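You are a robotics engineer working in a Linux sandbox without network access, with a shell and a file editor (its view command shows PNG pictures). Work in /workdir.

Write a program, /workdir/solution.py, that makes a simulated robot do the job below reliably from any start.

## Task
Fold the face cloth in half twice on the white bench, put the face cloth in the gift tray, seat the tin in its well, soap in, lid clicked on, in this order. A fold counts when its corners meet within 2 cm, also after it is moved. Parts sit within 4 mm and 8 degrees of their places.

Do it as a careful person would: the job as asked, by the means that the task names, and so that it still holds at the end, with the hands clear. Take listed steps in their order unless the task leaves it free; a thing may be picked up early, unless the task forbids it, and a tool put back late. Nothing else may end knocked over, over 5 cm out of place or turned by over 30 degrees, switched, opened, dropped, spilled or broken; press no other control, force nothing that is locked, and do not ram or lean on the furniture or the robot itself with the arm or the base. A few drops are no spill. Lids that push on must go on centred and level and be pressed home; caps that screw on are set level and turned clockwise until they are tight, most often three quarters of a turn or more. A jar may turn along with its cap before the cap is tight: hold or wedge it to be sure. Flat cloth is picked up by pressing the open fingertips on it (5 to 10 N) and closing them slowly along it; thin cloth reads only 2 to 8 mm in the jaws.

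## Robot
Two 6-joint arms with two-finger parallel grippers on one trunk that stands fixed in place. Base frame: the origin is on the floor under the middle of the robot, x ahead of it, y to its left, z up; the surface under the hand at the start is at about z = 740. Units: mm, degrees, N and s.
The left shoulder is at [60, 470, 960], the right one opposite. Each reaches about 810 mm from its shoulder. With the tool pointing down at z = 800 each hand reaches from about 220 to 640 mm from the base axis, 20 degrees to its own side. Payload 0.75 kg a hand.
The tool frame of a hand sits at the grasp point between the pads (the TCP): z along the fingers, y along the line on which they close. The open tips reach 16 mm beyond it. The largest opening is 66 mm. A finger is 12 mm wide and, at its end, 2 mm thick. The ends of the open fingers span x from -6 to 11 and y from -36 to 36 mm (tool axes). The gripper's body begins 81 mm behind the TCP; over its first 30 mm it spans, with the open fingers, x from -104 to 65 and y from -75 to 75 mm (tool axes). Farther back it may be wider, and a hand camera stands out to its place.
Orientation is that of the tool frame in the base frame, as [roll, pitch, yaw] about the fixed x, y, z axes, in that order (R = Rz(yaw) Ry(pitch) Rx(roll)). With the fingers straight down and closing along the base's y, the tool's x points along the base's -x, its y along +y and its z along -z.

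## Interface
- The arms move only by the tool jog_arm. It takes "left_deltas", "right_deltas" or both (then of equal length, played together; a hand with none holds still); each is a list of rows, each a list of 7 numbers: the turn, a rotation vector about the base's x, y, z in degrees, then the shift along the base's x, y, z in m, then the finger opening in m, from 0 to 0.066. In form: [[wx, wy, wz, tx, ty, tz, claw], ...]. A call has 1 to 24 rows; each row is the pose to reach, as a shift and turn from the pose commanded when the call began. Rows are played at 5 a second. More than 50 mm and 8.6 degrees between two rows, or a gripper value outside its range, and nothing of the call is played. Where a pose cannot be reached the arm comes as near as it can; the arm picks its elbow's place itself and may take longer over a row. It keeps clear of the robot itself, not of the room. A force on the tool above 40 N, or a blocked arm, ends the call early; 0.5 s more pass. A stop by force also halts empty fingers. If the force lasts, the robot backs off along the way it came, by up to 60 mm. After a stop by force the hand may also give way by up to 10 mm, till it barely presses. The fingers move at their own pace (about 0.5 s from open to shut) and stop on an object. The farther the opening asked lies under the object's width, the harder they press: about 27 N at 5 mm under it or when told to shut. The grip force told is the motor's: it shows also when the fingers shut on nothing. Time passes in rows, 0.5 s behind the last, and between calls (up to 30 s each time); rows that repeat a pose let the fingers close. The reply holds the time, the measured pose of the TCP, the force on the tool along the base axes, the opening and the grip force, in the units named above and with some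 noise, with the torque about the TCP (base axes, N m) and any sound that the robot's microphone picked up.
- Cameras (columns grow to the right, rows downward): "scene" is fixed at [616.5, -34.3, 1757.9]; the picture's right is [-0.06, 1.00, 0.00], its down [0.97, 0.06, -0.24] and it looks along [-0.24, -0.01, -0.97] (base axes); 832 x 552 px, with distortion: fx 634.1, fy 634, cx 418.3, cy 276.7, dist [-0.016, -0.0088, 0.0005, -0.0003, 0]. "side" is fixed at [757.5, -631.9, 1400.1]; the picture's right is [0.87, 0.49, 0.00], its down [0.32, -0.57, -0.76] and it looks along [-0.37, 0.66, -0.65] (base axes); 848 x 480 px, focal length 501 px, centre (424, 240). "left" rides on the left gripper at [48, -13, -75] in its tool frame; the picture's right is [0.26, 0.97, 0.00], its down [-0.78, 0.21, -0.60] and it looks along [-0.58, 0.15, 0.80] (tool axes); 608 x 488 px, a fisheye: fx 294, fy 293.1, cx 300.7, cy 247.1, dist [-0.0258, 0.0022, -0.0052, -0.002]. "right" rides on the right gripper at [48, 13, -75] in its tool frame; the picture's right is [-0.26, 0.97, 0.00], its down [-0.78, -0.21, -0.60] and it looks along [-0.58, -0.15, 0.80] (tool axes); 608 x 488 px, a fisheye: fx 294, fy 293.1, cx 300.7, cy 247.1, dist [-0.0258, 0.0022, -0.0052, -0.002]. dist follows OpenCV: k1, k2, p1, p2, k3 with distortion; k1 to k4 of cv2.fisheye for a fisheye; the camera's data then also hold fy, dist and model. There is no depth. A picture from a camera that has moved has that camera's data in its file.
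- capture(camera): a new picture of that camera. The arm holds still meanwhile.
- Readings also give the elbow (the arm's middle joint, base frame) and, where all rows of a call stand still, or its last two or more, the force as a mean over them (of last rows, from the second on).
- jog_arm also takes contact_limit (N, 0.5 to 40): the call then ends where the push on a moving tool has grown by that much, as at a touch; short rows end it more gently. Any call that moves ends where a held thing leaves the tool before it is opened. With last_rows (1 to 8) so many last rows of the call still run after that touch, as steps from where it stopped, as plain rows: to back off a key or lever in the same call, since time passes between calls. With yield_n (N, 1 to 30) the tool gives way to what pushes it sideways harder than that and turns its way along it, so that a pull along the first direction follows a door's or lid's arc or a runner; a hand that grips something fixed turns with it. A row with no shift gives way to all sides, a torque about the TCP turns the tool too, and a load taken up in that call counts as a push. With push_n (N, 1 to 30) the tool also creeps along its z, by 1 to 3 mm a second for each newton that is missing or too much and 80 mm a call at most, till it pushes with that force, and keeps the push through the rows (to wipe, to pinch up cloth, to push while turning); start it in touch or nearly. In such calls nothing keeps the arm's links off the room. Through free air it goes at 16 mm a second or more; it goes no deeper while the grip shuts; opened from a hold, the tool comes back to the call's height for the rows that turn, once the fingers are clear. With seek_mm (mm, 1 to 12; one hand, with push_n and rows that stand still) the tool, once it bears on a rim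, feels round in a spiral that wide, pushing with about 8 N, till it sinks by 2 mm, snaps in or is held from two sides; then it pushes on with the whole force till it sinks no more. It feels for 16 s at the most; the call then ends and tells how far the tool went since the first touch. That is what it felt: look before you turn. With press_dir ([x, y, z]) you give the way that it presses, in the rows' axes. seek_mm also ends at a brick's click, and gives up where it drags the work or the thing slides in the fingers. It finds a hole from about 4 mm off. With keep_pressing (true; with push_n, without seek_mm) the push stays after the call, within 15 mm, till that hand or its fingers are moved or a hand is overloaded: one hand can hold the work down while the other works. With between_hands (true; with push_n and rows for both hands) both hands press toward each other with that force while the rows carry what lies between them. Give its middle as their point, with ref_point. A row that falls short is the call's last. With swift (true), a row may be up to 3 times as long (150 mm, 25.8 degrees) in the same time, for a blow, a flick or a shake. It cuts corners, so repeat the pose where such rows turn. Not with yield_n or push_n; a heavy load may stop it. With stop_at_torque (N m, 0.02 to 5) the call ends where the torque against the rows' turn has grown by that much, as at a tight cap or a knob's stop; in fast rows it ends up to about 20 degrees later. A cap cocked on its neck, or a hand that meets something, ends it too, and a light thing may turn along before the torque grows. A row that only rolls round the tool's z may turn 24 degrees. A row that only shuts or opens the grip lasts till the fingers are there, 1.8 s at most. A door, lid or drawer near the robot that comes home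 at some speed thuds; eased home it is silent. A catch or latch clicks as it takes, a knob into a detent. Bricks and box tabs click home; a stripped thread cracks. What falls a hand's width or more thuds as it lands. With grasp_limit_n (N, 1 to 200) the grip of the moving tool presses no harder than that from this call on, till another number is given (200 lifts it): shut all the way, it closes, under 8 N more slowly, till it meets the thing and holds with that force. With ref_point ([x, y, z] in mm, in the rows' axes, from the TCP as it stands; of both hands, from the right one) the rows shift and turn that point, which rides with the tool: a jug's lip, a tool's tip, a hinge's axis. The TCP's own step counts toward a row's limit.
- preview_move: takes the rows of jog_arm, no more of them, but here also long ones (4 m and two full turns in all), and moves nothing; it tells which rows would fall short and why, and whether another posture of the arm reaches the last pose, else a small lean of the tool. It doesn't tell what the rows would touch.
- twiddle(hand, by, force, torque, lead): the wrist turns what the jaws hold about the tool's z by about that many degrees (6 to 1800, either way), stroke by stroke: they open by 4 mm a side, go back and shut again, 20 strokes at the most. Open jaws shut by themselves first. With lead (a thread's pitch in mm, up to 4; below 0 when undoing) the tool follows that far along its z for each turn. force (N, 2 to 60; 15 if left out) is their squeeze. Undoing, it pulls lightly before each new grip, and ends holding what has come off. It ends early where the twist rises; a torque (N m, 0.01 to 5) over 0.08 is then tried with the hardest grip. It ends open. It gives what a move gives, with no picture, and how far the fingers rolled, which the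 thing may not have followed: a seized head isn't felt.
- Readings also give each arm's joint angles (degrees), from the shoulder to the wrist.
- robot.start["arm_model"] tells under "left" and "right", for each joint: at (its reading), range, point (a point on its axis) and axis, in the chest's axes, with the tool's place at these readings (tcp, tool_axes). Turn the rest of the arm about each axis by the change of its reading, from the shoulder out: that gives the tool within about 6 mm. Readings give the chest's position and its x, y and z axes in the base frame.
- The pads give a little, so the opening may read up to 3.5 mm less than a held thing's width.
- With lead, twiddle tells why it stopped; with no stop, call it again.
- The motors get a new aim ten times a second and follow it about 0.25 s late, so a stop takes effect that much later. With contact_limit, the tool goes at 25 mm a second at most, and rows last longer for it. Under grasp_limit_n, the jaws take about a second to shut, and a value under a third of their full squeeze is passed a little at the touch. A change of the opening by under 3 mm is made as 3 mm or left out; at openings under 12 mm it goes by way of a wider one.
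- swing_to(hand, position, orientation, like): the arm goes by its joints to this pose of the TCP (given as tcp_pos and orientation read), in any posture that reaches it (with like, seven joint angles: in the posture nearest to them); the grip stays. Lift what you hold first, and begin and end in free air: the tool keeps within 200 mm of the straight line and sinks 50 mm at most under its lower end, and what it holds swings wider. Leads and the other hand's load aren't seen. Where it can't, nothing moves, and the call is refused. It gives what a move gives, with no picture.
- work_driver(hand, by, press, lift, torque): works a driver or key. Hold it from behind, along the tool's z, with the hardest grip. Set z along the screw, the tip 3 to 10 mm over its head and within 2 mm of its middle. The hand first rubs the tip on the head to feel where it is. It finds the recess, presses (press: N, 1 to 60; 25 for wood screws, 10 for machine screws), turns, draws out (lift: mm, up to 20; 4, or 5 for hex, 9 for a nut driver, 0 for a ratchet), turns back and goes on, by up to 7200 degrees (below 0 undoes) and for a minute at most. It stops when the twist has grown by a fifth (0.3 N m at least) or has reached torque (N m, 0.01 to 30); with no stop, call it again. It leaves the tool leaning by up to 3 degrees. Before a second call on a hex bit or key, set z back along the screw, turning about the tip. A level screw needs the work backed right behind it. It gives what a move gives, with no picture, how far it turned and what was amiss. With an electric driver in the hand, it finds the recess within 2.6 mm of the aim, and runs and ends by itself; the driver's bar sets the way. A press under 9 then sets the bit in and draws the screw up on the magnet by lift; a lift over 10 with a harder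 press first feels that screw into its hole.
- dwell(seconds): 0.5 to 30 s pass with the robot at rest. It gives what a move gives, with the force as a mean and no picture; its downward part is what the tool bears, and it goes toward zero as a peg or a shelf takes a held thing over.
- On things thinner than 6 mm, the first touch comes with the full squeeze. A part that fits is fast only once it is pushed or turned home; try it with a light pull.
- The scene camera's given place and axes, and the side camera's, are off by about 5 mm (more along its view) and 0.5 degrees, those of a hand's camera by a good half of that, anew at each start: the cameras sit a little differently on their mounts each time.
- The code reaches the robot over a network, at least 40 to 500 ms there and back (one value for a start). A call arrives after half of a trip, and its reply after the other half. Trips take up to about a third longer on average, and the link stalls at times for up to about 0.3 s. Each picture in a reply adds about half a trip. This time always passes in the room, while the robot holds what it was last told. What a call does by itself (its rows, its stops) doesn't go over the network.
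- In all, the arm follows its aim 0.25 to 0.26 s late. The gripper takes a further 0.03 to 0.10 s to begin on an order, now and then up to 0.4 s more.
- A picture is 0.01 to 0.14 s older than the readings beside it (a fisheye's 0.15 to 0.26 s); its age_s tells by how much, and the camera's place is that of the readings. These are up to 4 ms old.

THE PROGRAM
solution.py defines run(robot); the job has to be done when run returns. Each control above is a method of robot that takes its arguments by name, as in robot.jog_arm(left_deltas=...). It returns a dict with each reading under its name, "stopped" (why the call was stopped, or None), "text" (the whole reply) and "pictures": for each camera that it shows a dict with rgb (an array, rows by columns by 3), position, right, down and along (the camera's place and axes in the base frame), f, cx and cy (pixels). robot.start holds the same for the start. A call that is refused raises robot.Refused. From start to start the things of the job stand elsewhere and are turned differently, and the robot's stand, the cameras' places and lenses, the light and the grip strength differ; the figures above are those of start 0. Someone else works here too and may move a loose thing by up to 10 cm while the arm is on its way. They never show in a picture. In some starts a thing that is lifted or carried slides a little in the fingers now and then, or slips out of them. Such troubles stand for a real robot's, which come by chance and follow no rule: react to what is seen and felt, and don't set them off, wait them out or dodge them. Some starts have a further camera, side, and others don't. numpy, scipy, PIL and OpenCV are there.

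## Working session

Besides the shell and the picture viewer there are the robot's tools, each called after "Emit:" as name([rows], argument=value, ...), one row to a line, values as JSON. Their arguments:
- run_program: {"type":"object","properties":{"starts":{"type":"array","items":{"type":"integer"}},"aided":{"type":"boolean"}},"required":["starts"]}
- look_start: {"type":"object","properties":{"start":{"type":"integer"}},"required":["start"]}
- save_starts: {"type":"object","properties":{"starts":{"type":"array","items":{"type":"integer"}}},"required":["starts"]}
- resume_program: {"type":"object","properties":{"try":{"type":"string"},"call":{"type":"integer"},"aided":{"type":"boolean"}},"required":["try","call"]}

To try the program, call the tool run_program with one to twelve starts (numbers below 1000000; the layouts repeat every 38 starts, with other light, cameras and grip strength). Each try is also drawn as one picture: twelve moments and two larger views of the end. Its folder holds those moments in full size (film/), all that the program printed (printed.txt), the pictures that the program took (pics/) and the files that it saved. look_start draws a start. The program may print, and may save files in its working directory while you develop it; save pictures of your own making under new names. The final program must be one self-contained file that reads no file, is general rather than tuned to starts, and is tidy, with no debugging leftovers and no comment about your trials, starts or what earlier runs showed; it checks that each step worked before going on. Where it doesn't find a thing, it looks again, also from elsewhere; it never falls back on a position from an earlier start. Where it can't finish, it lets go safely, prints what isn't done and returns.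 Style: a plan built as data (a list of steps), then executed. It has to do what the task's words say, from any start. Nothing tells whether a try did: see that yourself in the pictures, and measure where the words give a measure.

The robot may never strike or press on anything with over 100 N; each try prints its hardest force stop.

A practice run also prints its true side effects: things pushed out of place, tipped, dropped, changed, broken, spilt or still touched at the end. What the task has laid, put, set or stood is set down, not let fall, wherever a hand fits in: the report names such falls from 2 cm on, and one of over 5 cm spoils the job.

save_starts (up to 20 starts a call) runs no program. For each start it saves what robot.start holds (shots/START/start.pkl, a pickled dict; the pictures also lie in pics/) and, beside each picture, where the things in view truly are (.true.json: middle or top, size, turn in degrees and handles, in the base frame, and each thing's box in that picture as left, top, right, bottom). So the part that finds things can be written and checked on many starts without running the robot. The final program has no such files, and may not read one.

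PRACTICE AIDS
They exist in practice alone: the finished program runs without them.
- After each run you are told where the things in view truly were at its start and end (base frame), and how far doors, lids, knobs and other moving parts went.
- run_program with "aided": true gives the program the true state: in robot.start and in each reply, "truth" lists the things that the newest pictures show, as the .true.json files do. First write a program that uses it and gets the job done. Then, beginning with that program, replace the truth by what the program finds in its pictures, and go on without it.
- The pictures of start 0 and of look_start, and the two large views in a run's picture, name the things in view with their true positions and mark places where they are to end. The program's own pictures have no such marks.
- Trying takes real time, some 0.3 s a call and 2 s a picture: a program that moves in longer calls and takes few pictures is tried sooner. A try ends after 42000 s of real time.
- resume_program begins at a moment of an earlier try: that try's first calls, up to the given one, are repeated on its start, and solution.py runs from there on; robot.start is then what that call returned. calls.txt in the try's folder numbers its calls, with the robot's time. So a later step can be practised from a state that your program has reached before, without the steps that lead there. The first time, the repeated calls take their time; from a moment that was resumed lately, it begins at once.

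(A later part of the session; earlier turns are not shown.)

```bash
cd /workdir; cat src/a_base.py src/b_view.py
```

```text
"""Folds a face cloth twice, lays it in a gift tray and packs a soap tin beside it.

Lengths are in mm, angles in degrees and forces in N. A pose is a 4 x 4 matrix.
The world frame is the base frame, with its height tied to the bench top.
"""
import copy
from collections import namedtuple

import cv2
import numpy as np

BENCH = 740.0
WORK_AREA = (170.0, 930.0, -620.0, 640.0)   # x from, x to, y from, y to
UP = np.array([0.0, 0.0, 1.0])
HANDS = ("left", "right")
SIDE = {"left": 1, "right": -1}
EDGE_SLOPE = 0.008                          # least change per pixel that counts as an edge

OPEN = 66.0
FINGERTIPS = (3.7, 0.0, 16.0)               # in the tool frame
WRIST = (0.0, 0.0, -200.0)
REACH = 584.0                               # from shoulder to wrist
PLAY = np.array([0.2, 0.58, 0.44, 0.07, 0.09, 0.12])   # by how much each joint trails its command

# The tray in its own frame: x runs toward the end with the well.
TRAY_HALF = (151.0, 111.0)
TRAY_WALL, TRAY_HEIGHT, TRAY_FLOOR = 6.0, 28.0, 5.0
DIVIDER_X, BLOCK_HEIGHT = 70.0, 15.0
WELL_X, WELL_RADIUS = 112.0, 26.6
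COMPARTMENT_X = -37.5
TIN_BORE = 24.7                             # radius
LID_RING = (18.0, 22.0)                     # radii of the gold ring on the lid


class Trouble(Exception):
    """A step did not go as meant and has to be begun anew."""


# ---------------------------------------------------------------- geometry

def unit(vector):
    vector = np.asarray(vector, float)
    return vector / np.linalg.norm(vector, axis=-1, keepdims=True)


def heading(azimuth):
    return np.array([np.cos(np.radians(azimuth)), np.sin(np.radians(azimuth)), 0.0])


def azimuth_of(vector):
    return float(np.degrees(np.arctan2(vector[1], vector[0])))


def wrapped(angle):
    return (angle + 180.0) % 360.0 - 180.0


def level(point, height):
    return np.array([point[0], point[1], height], float)


def turn(vector):
    return cv2.Rodrigues(np.radians(np.asarray(vector, float)))[0]


def turn_vector(rotation):
    skew = (rotation - rotation.T)[[2, 0, 1], [1, 2, 0]] / 2
    sine = np.linalg.norm(skew)
    return skew * np.degrees(np.arctan2(sine, (np.trace(rotation) - 1) / 2)) / max(sine, 1e-12)


def frame(position=(0, 0, 0), rotation=np.eye(3)):
    pose = np.eye(4)
    pose[:3, :3], pose[:3, 3] = rotation, position
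    return pose


def inverse(pose):
    return frame(-pose[:3, 3] @ pose[:3, :3], pose[:3, :3].T)


def place(pose, points):
    return np.asarray(points, float) @ pose[:3, :3].T + pose[:3, 3]


def nudged(pose, step, pivot=None):
    """The pose shifted by step[:3] and turned by step[3:] about the pivot or its own origin."""
    pivot, rotation = pose[:3, 3] if pivot is None else pivot, turn(step[3:])
    return frame(pivot + rotation @ (pose[:3, 3] - pivot) + step[:3], rotation @ pose[:3, :3])


def moved(pose, shift):
    return frame(pose[:3, 3] + shift, pose[:3, :3])


def step_between(start, end):
    return np.r_[end[:3, 3] - start[:3, 3], turn_vector(end[:3, :3] @ start[:3, :3].T)]


def solve(misfit, guess, spread, scale, rounds=4):
    """Robust least squares for unknowns that are expected within spread of zero."""
    x, spread = np.array(guess, float), np.asarray(spread, float)
    for _ in range(rounds):
        error = misfit(x)
        slopes = np.array([(misfit(x + dx) - error) / 1e-3 for dx in np.eye(len(x)) * 1e-3])
        weighted = slopes / (1 + (error / scale) ** 2)
        x -= np.linalg.solve(weighted @ slopes.T + np.diag(spread ** -2.0), weighted @ error + x / spread ** 2)
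    return x


# ---------------------------------------------------------------- pictures

def stated_pose(picture):
    u, _, v = np.linalg.svd(np.array([picture["right"], picture["down"], picture["along"]], float).T)
    return frame(picture["position"], u @ v)


def sample(image, pixels):
    """Image values at fractional pixels, given as an array of rows x columns x 2."""
    return cv2.remap(image, pixels.astype(np.float32), None, cv2.INTER_LINEAR, borderMode=cv2.BORDER_CONSTANT)


class Chart:
    """A grid on a level plane, for looking at a picture as from straight above."""

    def __init__(self, height, cell, area=WORK_AREA):
        self.cell, self.origin = cell, np.array([area[0], area[2], height])
        x, y = np.meshgrid(np.arange(area[0], area[1], cell), np.arange(area[2], area[3], cell))
        self.points = np.dstack([x, y, np.full_like(x, height)]).astype(float)

    @classmethod
    def around(cls, point, radius, cell):
        return cls(point[2], cell, (point[0] - radius, point[0] + radius, point[1] - radius, point[1] + radius))

    def world(self, cells):
        cells = np.asarray(cells, float)
        return self.origin + self.cell * np.concatenate([cells, 0 * cells[..., :1]], -1)


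class View:
    """A picture, its lens and the pose of the camera that took it."""

    def __init__(self, picture, pose):
        self.pose = pose
        self.focal = np.array([picture["f"], picture.get("fy", picture["f"])], float)
        self.centre = np.array([picture["cx"], picture["cy"]], float)
        self.fisheye = picture.get("model") == "fisheye"
        self.dist = np.array(picture.get("dist", [0.0] * 5), float)
        self.rgb = cv2.GaussianBlur(np.asarray(picture["rgb"], np.float32)[..., :3], (0, 0), 0.7)
        self.clear = np.zeros(self.rgb.shape[:2], np.uint8)
        self.clear[2:-2, 2:-2] = 1
        if self.fisheye:
            rows, columns = np.indices(self.clear.shape)
            self.clear[np.hypot(columns - self.centre[0], rows - self.centre[1]) > self.focal[0]] = 0
        red, green, blue = np.moveaxis((self.rgb + 6) / self.bench_colour(), 2, 0)
        self.warm = (red - blue) / (red + blue)
        self.teal = (green - red) / (green + red)
        self.yellow = (green - blue) / (green + blue)
        self.light = (red + green + blue) / 3
        self.tone = np.sqrt(np.dstack([red, green, blue]))
        self.brown, self.gold, self.green = red - blue, green - blue, green - red
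        self.shade = np.sqrt(self.light)
        self.dim = np.minimum(self.rgb.max(2), 110) / 400

    def bench_colour(self):
        colours = sample(self.rgb, self.project(Chart(BENCH, 8.0).points)).reshape(-1, 3)
        colours = colours[colours.min(1) > 0.6 * colours.max(1)]
        if len(colours) < 50:
            return np.full(3, 180.0, np.float32)
        brightness = colours.sum(1)
        return np.median(colours[brightness >= np.median(brightness)], 0) + 6

    def posed(self, pose):
        view = copy.copy(self)
        view.pose = pose
        return view

    def project(self, points):
        x, y, z = np.moveaxis((np.asarray(points, float) - self.pose[:3, 3]) @ self.pose[:3, :3], -1, 0)
        k = self.dist
        if self.fisheye:
            radius = np.hypot(x, y) + 1e-9
            angle = np.minimum(np.arctan2(radius, z), 1.4)
            a = angle ** 2
            gain = angle * (1 + a * (k[0] + a * (k[1] + a * (k[2] + a * k[3])))) / radius
            x, y = x * gain, y * gain
        else:
            x, y = x / np.maximum(z, 1.0), y / np.maximum(z, 1.0)
            a = x * x + y * y
            b = np.minimum(a, 1.5)
            gain = 1 + b * (k[0] + b * (k[1] + b * k[4]))
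            x, y = (x * gain + 2 * k[2] * x * y + k[3] * (a + 2 * x * x),
                    y * gain + 2 * k[3] * x * y + k[2] * (a + 2 * y * y))
        return np.stack([x, y], -1) * self.focal + self.centre

    def hide(self, corners):
        """Marks what the convex body with these corners covers."""
        pixels = self.project(corners[:, None] + np.linspace(0, 1, 3)[:, None, None, None] * (corners - corners[:, None]))
        cv2.fillConvexPoly(self.clear, cv2.convexHull(pixels.reshape(-1, 2).round().astype(np.int32)), 0)

    def at(self, image, points):
        pixels = self.project(points)
        return sample(image, pixels) if pixels.ndim == 3 else sample(image, pixels.reshape(1, -1, 2))[0]

    def sees(self, points):
        return self.at(self.clear, points) > 0

    def across(self, edge, offsets):
        """Pixels and normals of an edge, and the picture's slope at these offsets from it."""
        pixels = self.project(edge.points)
        along = unit(self.project(edge.points + 0.1 * edge.tangents) - pixels + 1e-12)
        normals = along[:, ::-1] * [-1, 1]
        section = pixels[:, None] + normals[:, None] * offsets[:, None]
        profile = np.mean([sample(getattr(self, edge.channel), section + along[:, None] * k) for k in (-1.5, 0, 1.5)], 0)
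        slope = np.gradient(profile, offsets, axis=1)
        if slope.ndim == 3:
            return pixels, normals, np.linalg.norm(slope, axis=2)
        return pixels, normals, edge.sign * slope if edge.sign else np.abs(slope)

    def match(self, edge, reach):
        """For each point of an edge, the strongest slope within reach: its pixel, normal and whether there is one."""
        offsets = np.arange(-reach - 1, reach + 1.1, 0.5)
        pixels, normals, slope = self.across(edge, offsets)
        inner = slope[:, 1:-1]
        peaks = inner * (inner >= slope[:, :-2]) * (inner >= slope[:, 2:])
        best = 1 + np.argmax(peaks * (1 - 0.6 * (offsets[1:-1] / (reach + 1)) ** 2), 1)
        before, top, after = (slope[np.arange(len(best)), best + k] for k in (-1, 0, 1))
        offset = offsets[best] + 0.25 * np.clip((before - after) / np.minimum(before - 2 * top + after, -1e-9), -1, 1)
        found = pixels + normals * offset[:, None]
        good = (top > EDGE_SLOPE) & (top >= np.maximum(before, after)) & (np.abs(offset) < reach)
        return found, normals, good & (sample(self.clear, found[None])[0] > 0)


# An edge shows in one channel of a view, as a rise (sign 1) or fall (-1) toward its right, or either way (0).
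Edge = namedtuple("Edge", "points tangents channel sign")
Fit = namedtuple("Fit", "pose support seen")


def line(start, end, count, channel="tone", sign=0):
    start, end = np.array(start, float), np.array(end, float)
    return Edge(np.linspace(start, end, count), np.tile(unit(end - start), (count, 1)), channel, sign)


def circle(radius, height, channel="tone", sign=0, centre=(0, 0), count=48):
    angles = np.arange(count) * 2 * np.pi / count
    out = np.stack([np.cos(angles), np.sin(angles), 0 * angles], 1)
    return Edge(out * radius + [*centre, height], np.cross(UP, out), channel, sign)


def posed_edges(view, shape, pose):
    """The shape's edges that show in the view, each in the shape's frame and in the world."""
    return [(edge, edge._replace(points=place(pose, edge.points), tangents=edge.tangents @ pose[:3, :3].T))
            for edge in shape(place(inverse(pose), view.pose[:3, 3]))]


def scan_shape(view, shape, guess, spread, start):
    """Tries many steps from the guess, and returns the one that lays the shape on the most edges."""
    offsets, rows, motions = np.arange(-60.0, 61.0), [], []
    for edge, posed in posed_edges(view, shape, nudged(guess, start)):
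        pixels, normals, slope = view.across(posed, offsets)
        free = sample(view.clear, pixels[:, None] + normals[:, None] * offsets[:, None])
        rows.append(np.maximum(slope, 0) / (np.abs(slope) + 2 * EDGE_SLOPE) * free)
        motions.append([((view.project(place(nudged(guess, start + dx), edge.points)) - pixels) * normals).sum(1) / 0.01
                        for dx in np.eye(6) * 0.01])
    table, motion = np.vstack(rows).astype(np.float32), np.hstack(motions)
    random = np.random.default_rng(0)
    steps = random.normal(size=(6000, 6)) * spread
    for blur, scatter in ((2.0, 0.3), (1.5, 0.15), (1.0, 0.07), (0.7, 0.0)):
        columns = np.clip(np.rint((steps - start) @ motion).astype(int) + 60, 0, 120)
        score = cv2.GaussianBlur(table, (13, 1), blur)[np.arange(len(table)), columns].mean(1)
        best = steps[np.argsort(0.004 * ((steps / spread) ** 2).sum(1) - score)[:60]]
        steps = np.repeat(best, 60, 0) + random.normal(size=(3600, 6)) * spread * scatter
    return best[0]


def fit_shape(views, shape, guess, spread, reaches, pivot=None, start=(0,) * 6):
    """Moves a shape's edges onto those in the views, searching less widely each round.

    shape(eye) lists the edges that show from an eye in the shape's frame. In the result, support is
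    the share of the points in sight that lie on an edge, and seen is the share that is in sight.
    """
    x = np.array(start, float)
    for reach in reaches:
        pose, matches, in_sight, total = nudged(guess, x, pivot), [], 0, 0
        for view in views:
            parts = []
            for edge, posed in posed_edges(view, shape, pose):
                found, normals, good = view.match(posed, reach)
                visible = view.sees(posed.points)
                parts.append(np.hstack([edge.points, found, normals])[good & visible])
                in_sight, total = in_sight + visible.sum(), total + len(visible)
            matches.append((view, *np.hsplit(np.vstack(parts), [3, 5])))

        def misfit(step):
            trial = nudged(guess, step, pivot)
            return np.concatenate([((view.project(place(trial, points)) - found) * normals).sum(1)
                                   for view, points, found, normals in matches])

        x = solve(misfit, x, spread, max(reach / 5, 0.6), rounds=3)
    return Fit(nudged(guess, x, pivot), np.sum(np.abs(misfit(x)) < 0.8) / max(in_sight, 1), in_sight / total)


# ---------------------------------------------------------------- the fingers

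def finger_edges(_eye):
    """The outline of the fully open fingers as a hand camera sees it, in the tool frame."""
    outline = (((14.61, 13.85, -14), (9.12, 1.72, 13.6), 20), ((6.67, -0.2, 16), (0.26, -0.2, 16), 5),
               ((-1.99, 0, 13.6), (-14.09, 3.07, -24), 24))
    return [line(*(np.add([start, end], [0, OPEN / 2, 0]) * [1, side, 1]), count, "dim", side)
            for side in (-1, 1) for start, end, count in outline]


def finger_bodies(opening):
    """Corners of convex bodies that hold the fingers and their knuckles, in the tool frame."""
    blade = [(10, -1.2, 17), (-2.5, -1.2, 17), (10, 2, 17), (-2.5, 2, 17), (22, -1.2, -45), (-24, 3, -45),
             (23, 30, -45), (-24, 30, -45)]
    knuckle = [(21, -1.2, -29), (21, 26, -29), (-24, 3, -45), (-24, 40, -40), (24, -1.2, -70), (24, 45, -70),
               (-40, 3, -70), (-40, 60, -70)]
    return [(np.array(body) + [0, opening / 2, 0]) * [1, side, 1] for body in (blade, knuckle) for side in (-1, 1)]


# ---------------------------------------------------------------- the tray

def tray_outline(eye):
    """The edges between tray and bench, anticlockwise."""
    x, y = TRAY_HALF
    right, left = (0 if side * eye[1] > y else TRAY_HEIGHT for side in (-1, 1))
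    closed, low = 0 if eye[0] < -x else TRAY_HEIGHT, 0 if eye[0] > x else BLOCK_HEIGHT
    sides = (((5 - x, -y, right), (x - 5, -y, right), 48), ((x, 12 - y, low), (x, y - 12, low), 34),
             ((x - 5, y, left), (5 - x, y, left), 48), ((-x, y - 5, closed), (-x, 5 - y, closed), 34))
    return [line(*side, "brown", -1) for side in sides]


def tray_edges(eye):
    x, y, top = TRAY_HALF[0] - TRAY_WALL, TRAY_HALF[1] - TRAY_WALL, TRAY_HEIGHT
    edges = tray_outline(eye) + [circle(WELL_RADIUS, BLOCK_HEIGHT, centre=(WELL_X, 0))]
    edges += [line((at, 5 - y, top), (at, y - 5, top), 30) for at in (-x, DIVIDER_X, DIVIDER_X + TRAY_WALL)]
    for side in (-y, y):
        edges += [line((5 - x, side, top), (DIVIDER_X - 5, side, top), 30), line((82, side, top), (x, side, top), 10)]
    return edges


def search_tray(view, yaws):
    """The place and turn of the wooden rectangle that has bare bench round it."""
    chart = Chart(BENCH + TRAY_HEIGHT / 2, 5.0)
    wood = (view.warm > 0.17) & (view.yellow < 0.33)
    evidence = np.where(wood, 1.0, np.where(view.light > 0.5, -1.0, 0.0)).astype(np.float32) * view.clear
    evidence = view.at(evidence, chart.points)
    grid = Chart.around(np.zeros(3), 220, chart.cell).points
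    best = (0.3, None)
    for yaw in yaws:
        beyond = (np.abs(grid @ turn(UP * yaw))[..., :2] - TRAY_HALF).max(2)
        kernel = np.select([beyond < -40, beyond < 0, beyond < 25], [0.3, 1.0, -1.0]).astype(np.float32)
        score = cv2.filter2D(evidence, -1, kernel / np.abs(kernel).sum(), borderType=cv2.BORDER_CONSTANT)
        _, peak, _, cell = cv2.minMaxLoc(score)
        if peak > best[0]:
            best = (peak, frame(level(chart.world(cell), BENCH), turn(UP * yaw)))
    return best[1]


def fit_tray(views, guess, spread, pivot=None):
    outline = fit_shape(views, tray_outline, guess, spread, (20, 12, 6, 4), pivot)
    start = step_between(*(pose @ frame(place(inverse(guess), guess[:3, 3] if pivot is None else pivot))
                           for pose in (guess, outline.pose)))
    return fit_shape(views, tray_edges, guess, spread, (4, 3, 2), pivot, start)


def find_tray(view, spread, yaw=None):
    """The tray's pose from one view, or None. yaw is its turn where that is roughly known."""
    rough = search_tray(view, range(0, 180, 4) if yaw is None else yaw + np.arange(-32, 33, 4))
    if rough is None:
        return None
    flips = (0, 180) if yaw is None else (0,)
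    fit = max((fit_tray([view], rough @ frame(rotation=turn(UP * flip)), spread) for flip in flips),
              key=lambda each: each.support)
    return fit if fit.support > 0.55 and fit.seen > 0.4 else None
```

```bash
cd /workdir; cat src/c_parts.py src/d_arm.py src/e_cal.py; cat dev/hooks.py dev/ld.py
```

```text
# ---------------------------------------------------------------- the round parts

def drum_outline(eye, radius, height, rounding, channel, sign):
    """The silhouette of an upright drum with rounded edges whose top centre is the origin."""
    ring = circle(radius - rounding, 0, channel, sign)
    out, sight = unit(ring.points), unit(eye - ring.points + UP * height / 2)
    facing = (out * sight).sum(1, keepdims=True)
    normals = unit(out * np.abs(sight[:, 2:]) - UP * facing)
    points = ring.points - UP * np.where(facing > 0, height - rounding, rounding) + rounding * normals
    edges = [ring._replace(points=points)]
    if np.hypot(*eye[:2]) > 1.5 * radius:
        for side in (-1, 1):
            foot = radius * heading(azimuth_of(eye) + side * np.degrees(np.arccos(radius / np.hypot(*eye[:2]))))
            edges.append(line(*[foot - UP * rounding, foot - UP * (height - rounding)][::-side], 5, channel, sign))
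    return edges


def tin_edges(eye):
    return [circle(TIN_BORE, 0, "shade", 1, count=72)] + drum_outline(eye, TIN.radius, TIN.height, 0.3, "tone", 0)


def soap_edges(eye):
    return drum_outline(eye, SOAP.radius, SOAP.height, 3.0, "gold", -1)


def lid_edges(eye):
    ring = [circle(LID_RING[0], 0, "gold", 1), circle(LID_RING[1], 0, "gold", -1)]
    return ring + drum_outline(eye, LID.radius, LID.height, 0.5, "tone", 0)


def band(cell, inner, outer):
    """A kernel that averages over a ring, and the outward direction in each of its cells."""
    x, y = np.meshgrid(*[np.arange(-int(40 / cell), int(40 / cell) + 1) * cell] * 2)
    ring = ((np.hypot(x, y) >= inner) & (np.hypot(x, y) <= outer)).astype(np.float32)
    return ring / ring.sum(), np.arctan2(y, x).astype(np.float32)


def ring_mean(image, cell, inner, outer):
    return cv2.filter2D(image.astype(np.float32), -1, band(cell, inner, outer)[0])


def soap_evidence(view, chart):
    gold = np.clip((view.at(view.yellow * view.clear, chart.points) - 0.19) / 0.07, 0, 1)
    return ring_mean(gold, chart.cell, 0, 18) - ring_mean(gold, chart.cell, 28, 36)


def lid_evidence(view, chart):
    gold = np.clip(view.at(view.yellow * view.clear, chart.points) / 0.12, 0, 1)
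    inside = ring_mean(gold, chart.cell, 0, 13) + ring_mean(view.at(view.light, chart.points) < 0.4, chart.cell, 0, 22)
    return 1.3 * (ring_mean(gold, chart.cell, 17.5, 22) - inside - 0.5 * ring_mean(gold, chart.cell, 25, 27))


def tin_evidence(view, chart):
    shade, clear = view.at(view.shade, chart.points), cv2.erode(view.at(view.clear, chart.points), np.ones((5, 5)))
    slope_y, slope_x = np.gradient(cv2.GaussianBlur(shade, (0, 0), 0.8), chart.cell)
    size = (slope_x ** 2 + slope_y ** 2 + 0.006 ** 2) / np.maximum(clear, 1e-6)
    kernel, outward = band(chart.cell, TIN.radius - 3, TIN.radius + 1)
    round_edge = (cv2.filter2D(((slope_x ** 2 - slope_y ** 2) / size).astype(np.float32), -1, kernel * np.cos(2 * outward))
                  + cv2.filter2D((2 * slope_x * slope_y / size).astype(np.float32), -1, kernel * np.sin(2 * outward)))
    not_metal = (view.at(view.yellow, chart.points) > 0.08) | (view.at(view.teal, chart.points) > 0.2) | (shade < 0.55)
    return 1.3 * round_edge - 2 * ring_mean(not_metal, chart.cell, 0, 22)


# A part's frame lies at the middle of its top. depth is how far below that the fingertips take it.
Part = namedtuple("Part", "name radius height depth squeeze evidence edges")
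TIN = Part("tin", 26.0, 28.0, 13.0, 14.0, tin_evidence, tin_edges)
SOAP = Part("soap", 22.0, 24.0, 11.0, 10.0, soap_evidence, soap_edges)
LID = Part("lid", 28.0, 13.0, 9.5, 18.0, lid_evidence, lid_edges)


def spots(view, part, chart, most=3):
    """The likeliest places of a part's top, best first."""
    evidence, found = part.evidence(view, chart), []
    while len(found) < most:
        _, peak, _, cell = cv2.minMaxLoc(evidence)
        if peak < 0.25:
            break
        found.append(chart.world(cell))
        cv2.circle(evidence, cell, int(12 / chart.cell), 0, -1)
    return found


def fit_part(view, part, guess, spread):
    step = np.zeros(6)
    for _ in range(2):
        step = scan_shape(view, part.edges, guess, np.asarray(spread, float), step)
    return fit_shape([view], part.edges, guess, spread, (3, 2, 2), start=step)


def find_part(view, part, near, radius):
    """The best fit of a part that stands about upright within radius of a point, or None."""
    fits = [fit_part(view, part, frame(spot), [3, 3, 2.5, 7, 7, 0.01])
            for spot in spots(view, part, Chart.around(near, radius + 40, 1.0))]
    fit = max((each for each in fits if each.seen > 0.6), key=lambda each: each.support, default=None)
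    return fit if fit and fit.support > 0.5 else None


def tilt_of(pose):
    return float(np.degrees(np.arccos(np.clip(pose[2, 2], -1, 1))))


# ---------------------------------------------------------------- the arms

def tool_pose(target, azimuth, lean=0.0, roll=0.0, point=(0, 0, 0)):
    """Puts a point of the tool frame on the target, with the hand facing the azimuth.

    lean swings the fingertips forward about the line on which they close, roll swings them to the left.
    """
    rotation = turn(UP * azimuth) @ turn([roll, 0, 0]) @ turn([0, -lean, 0]) @ np.diag([-1.0, 1.0, -1.0])
    return frame(target - rotation @ np.asarray(point, float), rotation)


def waypoints(start, goals, step, swing):
    """Poses of each hand in equally many even steps from start through the goals."""
    poses = {hand: [] for hand in goals}
    for ends in zip(*goals.values()):
        ends = dict(zip(goals, ends))
        gaps = {hand: step_between(start[hand], ends[hand]) for hand in goals}
        count = int(max(max(np.linalg.norm(gap[:3]) / step, np.linalg.norm(gap[3:]) / swing) for gap in gaps.values())) + 1
        for hand in goals:
            poses[hand] += [nudged(start[hand], gaps[hand] * (k + 1) / count) for k in range(count)]
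        start = ends
    return poses


class Arm:
    """An arm's joints, with what is learnt about where its tool and camera truly are."""

    def __init__(self, hand, start):
        model = start["arm_model"][hand]
        chest = frame(start["chest position"], np.array(start["chest axes"], float).T)
        self.hand = hand
        self.moving = [i for i, axis in enumerate(model["axis"]) if np.any(axis)]
        self.rest = np.array(model["at"], float)[self.moving]
        self.limits = np.array(model["range"], float)[self.moving]
        self.points = place(chest, model["point"])[self.moving]
        self.axes = unit(np.array(model["axis"], float)[self.moving]) @ chest[:3, :3].T
        u, _, v = np.linalg.svd(np.array(model["tool_axes"], float).T)
        self.rest_pose = chest @ frame(model["tcp"], u @ v)
        self.shoulder = self.points[1]
        self.offsets, self.shift, self.lead = np.zeros(6), np.zeros(3), np.zeros(6)
        self.read(start)
        self.opening = self.width
        self.stated_mount = self.mount = inverse(self.forward(self.joints)[0]) @ stated_pose(start["pictures"][hand])

    def read(self, reply):
        self.joints = np.array(reply[self.hand + "_joint angles"], float)[self.moving]
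        self.width = float(reply[self.hand + "_grip_width"])
        self.force = np.array(reply[self.hand + "_force"], float)
        roll, pitch, yaw = reply[self.hand + "_orientation"]
        stated = frame(reply[self.hand + "_tcp_pos"], turn([0, 0, yaw]) @ turn([0, pitch, 0]) @ turn([roll, 0, 0]))
        self.joints = self.backward(stated, self.joints)

    def forward(self, joints):
        """The tool pose by the arm's model, and its change per degree of each joint."""
        chain, axes, points = np.eye(4), [], []
        for axis, point, angle in zip(self.axes, self.points, joints - self.rest):
            axes.append(chain[:3, :3] @ axis)
            points.append(place(chain, point))
            rotation = turn(axis * angle)
            chain = chain @ frame(point - rotation @ point, rotation)
        pose = chain @ self.rest_pose
        return pose, np.hstack([np.radians(np.cross(axes, pose[:3, 3] - points)), axes]).T

    def backward(self, pose, joints):
        for _ in range(25):
            reached, slopes = self.forward(joints)
            gap = step_between(reached, pose)
            if np.abs(gap).max() < 0.005:
                break
            joints = joints + np.clip(np.linalg.solve(slopes.T @ slopes + 1e-3 * np.eye(6), slopes.T @ gap), -15, 15)
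        return joints

    def true_pose(self, joints):
        return moved(self.forward(joints + self.offsets)[0], self.shift)

    @property
    def pose(self):
        return self.true_pose(self.joints)

    def reaches(self, pose, spare=0.0):
        return np.linalg.norm(place(pose, WRIST) - self.shoulder) <= REACH - spare

    def toward(self, point):
        return azimuth_of(point - self.shoulder)

    def least_lean(self, poses_at, least=0, most=45):
        """The smallest lean at which all the poses that poses_at(lean) lists are within reach."""
        for lean in range(least, most + 1):
            if all(self.reaches(pose) for pose in poses_at(lean)):
                return lean
        raise Trouble("out of the %s hand's reach" % self.hand)

    def commands(self, poses):
        """For each true pose: the command that leads every joint by its play, the joints and that lead."""
        joints, lead, plan = self.joints, self.lead, []
        for pose in poses:
            goal = self.backward(moved(pose, -self.shift), joints + self.offsets) - self.offsets
            joints, lead = goal, np.clip(lead + 12 * (goal - joints), -PLAY, PLAY)
            plan.append((self.forward(joints + lead)[0], joints, lead))
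        return plan


class Rig:
    """The robot, moved and seen through in the true world frame."""

    def __init__(self, robot):
        self.robot = robot
        self.arms = {hand: Arm(hand, robot.start) for hand in HANDS}
        self.left, self.right = self.arms["left"], self.arms["right"]
        self.fixed = {name: stated_pose(picture) for name, picture in robot.start["pictures"].items() if name not in HANDS}

    def jog(self, rows, **options):
        try:
            reply = self.robot.jog_arm(**{hand + "_deltas": rows[hand] for hand in rows}, **options)
        except self.robot.Refused as refusal:
            raise Trouble("move refused: %s" % refusal)
        for arm in self.arms.values():
            arm.read(reply)
        for hand in rows:
            self.arms[hand].opening = rows[hand][-1][6] * 1000
        return reply

    def follow(self, goals, step=34.0, opening=None, hold=0, **options):
        """Takes the hands through their lists of poses. Only a move with a contact limit may end early."""
        poses = waypoints({hand: self.arms[hand].pose for hand in goals}, goals, step, 6.5)
        count = len(next(iter(poses.values())))
        plans = {hand: self.arms[hand].commands(poses[hand]) for hand in goals}
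        before = {hand: self.arms[hand].forward(self.arms[hand].joints + self.arms[hand].lead)[0] for hand in goals}
        commands = waypoints(before, {hand: [entry[0] for entry in plans[hand]] for hand in goals}, 49.0, 8.4)
        for hand in goals:
            commands[hand] += commands[hand][-1:] * hold
        total = len(next(iter(commands.values())))
        for first in range(0, total, 24):
            rows = {}
            for hand in goals:
                claw = (self.arms[hand].opening if opening is None else opening) / 1000
                steps = [step_between(before[hand], pose) for pose in commands[hand][first:first + 24]]
                rows[hand] = [[*map(float, gap[3:]), *map(float, gap[:3] / 1000), float(claw)] for gap in steps]
                before[hand] = commands[hand][first:first + 24][-1]
            reply = self.jog(rows, **options)
            if reply["stopped"]:
                break
        for hand in goals:
            _, joints, lead = plans[hand][count - 1]
            arm = self.arms[hand]
            arm.lead = np.clip(lead + (0 if reply["stopped"] else joints - arm.joints), -PLAY, PLAY)
        if reply["stopped"] and "contact_limit" not in options:
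            raise Trouble("move stopped: %s" % reply["stopped"])
        return reply

    def go(self, goals, within=3.0, tries=3, **options):
        """Follows the poses, then corrects until the hands are that close to the last ones."""
        self.follow(goals, **options)
        for _ in range(tries):
            off = {hand: poses[-1:] for hand, poses in goals.items() if self.distance(hand, poses[-1]) > within}
            if not off:
                return
            self.follow(off, hold=1)

    def distance(self, hand, pose):
        gap = step_between(self.arms[hand].pose, pose)
        return max(np.linalg.norm(gap[:3]), np.linalg.norm(gap[3:]))

    def grip(self, hands, opening, rows=2, **options):
        return self.jog({hand: [[0.0] * 6 + [opening / 1000]] * rows for hand in hands}, **options)

    def look(self, camera, mask=True):
        picture = self.robot.capture(camera=camera)["pictures"][camera]
        if camera not in HANDS:
            return View(picture, self.fixed[camera])
        arm = self.arms[camera]
        arm.joints = arm.backward(stated_pose(picture) @ inverse(arm.stated_mount), arm.joints)
        view = View(picture, arm.pose @ arm.mount)
        for body in finger_bodies(arm.width) if mask else ():
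            view.hide(place(arm.pose, body))
        return view


# ---------------------------------------------------------------- getting ready

class Job:
    """The robot and what is known about the work so far."""

    def __init__(self, robot):
        self.rig = Rig(robot)
        self.tray = None

    def park(self, hands=HANDS):
        """Lifts the hands and takes them out to their own sides, clear of the work and of the cameras' view."""
        goals = {}
        for hand in hands:
            arm = self.rig.arms[hand]
            rest = tool_pose(level(arm.shoulder + [280, SIDE[hand] * 10, 0], BENCH + 230), 0)
            lifted = moved(arm.pose, UP * max(0, BENCH + 130 - arm.pose[2, 3]))
            while not arm.reaches(lifted):
                lifted = moved(lifted, -5 * heading(arm.toward(lifted[:3, 3])))
            if self.rig.distance(hand, rest) > 25:
                goals[hand] = [lifted, rest]
        if goals:
            self.rig.follow(goals, step=44, hold=1)

    def aim(self, hand, target, distance, swing=0.0, lean=10):
        """A pose within reach whose camera has the target in the free part of its picture."""
        arm = self.rig.arms[hand]
        for extra in range(0, 300, 20):
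            for angle in range(lean, 51, 2):
                pose = tool_pose(target, arm.toward(target) + swing, angle,
                                 point=(30 - 0.22 * (distance + extra + 75), 0, distance + extra))
                if arm.reaches(pose, 8):
                    return pose
        raise Trouble("no view within reach")


def sight_tray(job, hand, yaw):
    """Pictures of the tray from several sides: the joints and the tray's pose in the camera's frame for each."""
    rig, arm = job.rig, job.rig.arms[hand]
    bare, sightings = [], []
    for swing, lean, distance in ((0, 20, 200), (25, 30, 230), (-25, 14, 220)):
        rig.follow({hand: [job.aim(hand, job.tray[:3, 3], distance, swing, lean)]}, step=44, opening=OPEN, hold=2)
        view = rig.look(hand, mask=False)
        bare.append(view.posed(arm.stated_mount))
        sightings.append((arm.joints, view))
    fingers = fit_shape(bare, finger_edges, np.eye(4), [2.5] * 3 + [0.2] * 3, (28, 20, 12, 8, 5, 3, 2), arm.stated_mount[:3, 3])
    if fingers.support < 0.6:
        raise Trouble("the %s fingers were not recognised" % hand)
    arm.mount = inverse(fingers.pose) @ arm.stated_mount
    found = []
    for joints, view in sightings:
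        view.pose = arm.true_pose(joints) @ arm.mount
        for body in finger_bodies(OPEN):
            view.hide(place(arm.true_pose(joints), body))
        fit = find_tray(view, [20, 20, 15, 3, 3, 5], yaw)
        if fit:
            found.append((joints, inverse(view.pose) @ fit.pose))
    if len(found) < 2:
        raise Trouble("the %s hand did not see the tray" % hand)
    return found


def calibrate(job):
    """Learns how the arms and cameras are off, with the tray as the common landmark."""
    rig = job.rig
    job.park()
    scene = rig.look("scene")
    rough = find_tray(scene, [15, 15, 8, 0.5, 0.5, 5])
    if not rough:
        raise Trouble("the tray was not found")
    job.tray = guess = frame(level(rough.pose[:3, 3], BENCH), turn(UP * azimuth_of(rough.pose[:3, 0])))
    sightings = {}
    for hand in HANDS:
        sightings[hand] = sight_tray(job, hand, azimuth_of(guess[:3, 0]))
        job.park([hand])
    mounts = {hand: rig.arms[hand].mount for hand in HANDS}

    def misfit(x):
        job.tray, gaps = nudged(guess, np.array([x[0], x[1], 0, 0, 0, x[2]])), []
        for hand, own in zip(HANDS, x[3:].reshape(2, -1)):
            arm = rig.arms[hand]
            arm.offsets, arm.shift, arm.mount = own[:6], own[6:9], nudged(mounts[hand], own[9:])
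            gaps += [step_between(arm.true_pose(joints) @ arm.mount @ seen, job.tray) for joints, seen in sightings[hand]]
        return (np.array(gaps) / [0.7, 0.7, 0.7, 0.2, 0.2, 0.2]).ravel()

    spread = [8, 8, 1] + 2 * ([0.5, 0.4, 0.4, 2, 2, 2] + [3] * 3 + [0.4] * 3 + [0.2] * 3)
    x = np.zeros(len(spread))
    for scale in (100, 10, 2):
        x = solve(misfit, x, spread, scale, rounds=3)
    if np.abs(misfit(x)).max() > 8:
        raise Trouble("the views of the tray do not agree")
    scene = rig.look("scene")
    fit = fit_tray([scene], job.tray, [5, 5, 8, 0.5, 0.5, 0.5], scene.pose[:3, 3])
    if fit.support < 0.55:
        raise Trouble("the tray has moved")
    rig.fixed["scene"] = job.tray @ inverse(fit.pose) @ scene.pose


# ---- dev hooks
import pickle, builtins, sys, traceback, time as _time
np.set_printoptions(precision=1, suppress=True, linewidth=200)
_OUT = open('out.txt', 'w')
def note(*a): builtins.print(*a, file=_OUT, flush=True)
class Spy:
    def __init__(s, robot):
        s.robot, s.start, s.Refused, s.log, s.truth, s.time = robot, robot.start, robot.Refused, [], {}, 0
        s.take(robot.start)
    def take(s, r):
        tr = r.get('truth')
        if isinstance(tr, dict): tr = tr['things']
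        for t in tr or []:
            if 'centre' in t or t['name'] == 'white bench': s.truth[t['name']] = t
        s.time = r.get('time', s.time)
    def __getattr__(s, name):
        def call(**k):
            r = getattr(s.robot, name)(**k); s.take(r)
            s.log.append((name, k, r))
            if name == 'capture': note(len(s.log), 'capture', k['camera'])
            else:
                hs = [h for h in HANDS if h + '_deltas' in k]
                note(len(s.log), name, 't', r.get('time'), {a: b for a, b in k.items() if 'deltas' not in a} or '',
                     *['%s n%d %s F%s w%s' % (h[0], len(k[h + '_deltas']), np.array(r[h + '_tcp_pos']), np.array(r[h + '_force']), r[h + '_grip_width']) for h in hs], r['stopped'] or '')
            return r
        return call
def run(robot):
    global SPY
    SPY = Spy(robot); job = Job(SPY); SPY.job = job; SPY.extra = {}
    try: experiment(job)
    except Exception: builtins.print(traceback.format_exc()[-600:]); note(traceback.format_exc())
    finally:
        for e in SPY.log:
            for p in e[2].get('pictures', {}).values(): p.pop('rgb', None)
        cal = {h: (a.offsets, a.shift, a.mount) for h, a in job.rig.arms.items()}
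        st = {**SPY.start, "pictures": {c: {k: v for k, v in p.items() if k != "rgb"} for c, p in SPY.start["pictures"].items()}}
        pickle.dump(dict(start=st, log=SPY.log, cal=cal, fixed=job.rig.fixed, tray=job.tray, extra=SPY.extra), open('log.pkl', 'wb'))
import glob,pickle,json,sys,time
import numpy as np
np.set_printoptions(precision=2,suppress=True,linewidth=200)
def load(g,parts='abcdefgh'):
    for f in sorted(glob.glob('/workdir/src/[%s]_*.py'%parts)): exec(compile(open(f).read(),f,'exec'),g)
def start(i): return pickle.load(open(f'/workdir/shots/{i}/start.pkl','rb'))
def truth(i):
    out={}
    for c in('scene','left','right','side'):
        for t in json.load(open(f'/workdir/shots/{i}/pics/000_{c}.true.json'))['things']:
            if 'centre' in t or t['name']=='white bench': out.setdefault(t['name'],t)
    return out
def grid(ims,cols,w,name='a'):
    import cv2
    ims=[cv2.resize(np.ascontiguousarray(i),(w,int(i.shape[0]*w/i.shape[1])),interpolation=cv2.INTER_AREA if w<i.shape[1] else cv2.INTER_CUBIC) for i in ims]; rows=[]
    for k in range(0,len(ims),cols):
        r=ims[k:k+cols]; h=max(i.shape[0] for i in r)
        rows.append(np.hstack([np.pad(i,((0,h-i.shape[0]),(0,0),(0,0))) for i in r]+[np.zeros((h,w,3),np.uint8)]*(cols-len(r))))
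    cv2.imwrite(f'/workdir/dev/img/{name}.png',np.vstack(rows)[:,:,::-1])
def draw(v,sets,scale=1,crop=None,mask=True):
    import cv2
    im=v.rgb.copy()
    if mask: im[v.clear==0]=im[v.clear==0]*0.6+[70,0,70]
    im=cv2.resize(im.astype(np.uint8),None,fx=scale,fy=scale,interpolation=cv2.INTER_CUBIC)
    for P,col in sets:
        for p in v.project(P).reshape(-1,3-1): cv2.circle(im,(int(round((p[0]+.5)*scale-.5)),int(round((p[1]+.5)*scale-.5))),1,col,-1)
    if crop is not None:
        c=v.project(crop[0])*scale; r=crop[1]*scale; im=np.pad(im,((r,r),(r,r),(0,0))); im=im[int(c[1]):int(c[1])+2*r,int(c[0]):int(c[0])+2*r]
    return im
class Replay:
    class Refused(Exception): pass
    def __init__(s,run):
        import cv2,re
        s.dir='/workdir/runs/'+run; s.d=pickle.load(open(s.dir+'/log.pkl','rb')); s.log=s.d['log']; s.n=0
        s.start=s.d.get('start') or start(int(re.search(r'start(\d+)',run).group(1)))
        for c,p in s.start['pictures'].items():
            if 'rgb' not in p: p['rgb']=s.rgb(0,c)
    def rgb(s,n,c):
        import cv2
        fs=[f for f in sorted(glob.glob(s.dir+'/pics/*.png')) if '/000_' not in f]
        f=fs[s.captures().index(n)] if n else f'{s.dir}/pics/000_{c}.png'; assert c in f.split('/')[-1]
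        return cv2.imread(f)[:,:,::-1].copy()
    def reply(s,n):
        r=dict(s.log[n-1][2]); r['pictures']={c:{**p,'rgb':s.rgb(n,c)} for c,p in r.get('pictures',{}).items()}; return r
    def __getattr__(s,name):
        def call(**k):
            s.n+=1; assert s.log[s.n-1][0]==name,(s.n,name,s.log[s.n-1][0]); return s.reply(s.n)
        return call
    def truth(s,n):
        out={}
        for r in [s.start]+[e[2] for e in s.log[:n]]:
            tr=r.get('truth')
            if isinstance(tr,dict): tr=tr['things']
            for t in tr or []:
                if 'centre' in t or t['name']=='white bench': out[t['name']]=t
        return out
    def captures(s,cam=None): return [i+1 for i,e in enumerate(s.log) if e[0]=='capture' and cam in (None,e[1]['camera'])]
    def view(s,G,n):
        """calibrated view of call n, and the rig at that time"""
        rig=G['Rig'](s); rig.fixed=s.d['fixed']
        for h,a in rig.arms.items(): a.offsets,a.shift,a.mount=s.d['cal'][h]
        for e in s.log[:n][::-1]:
            if 'time' in e[2]:
                for a in rig.arms.values(): a.read(e[2])
                break
        s.n=n-1; return rig.look(s.log[n-1][1]['camera']),rig
```

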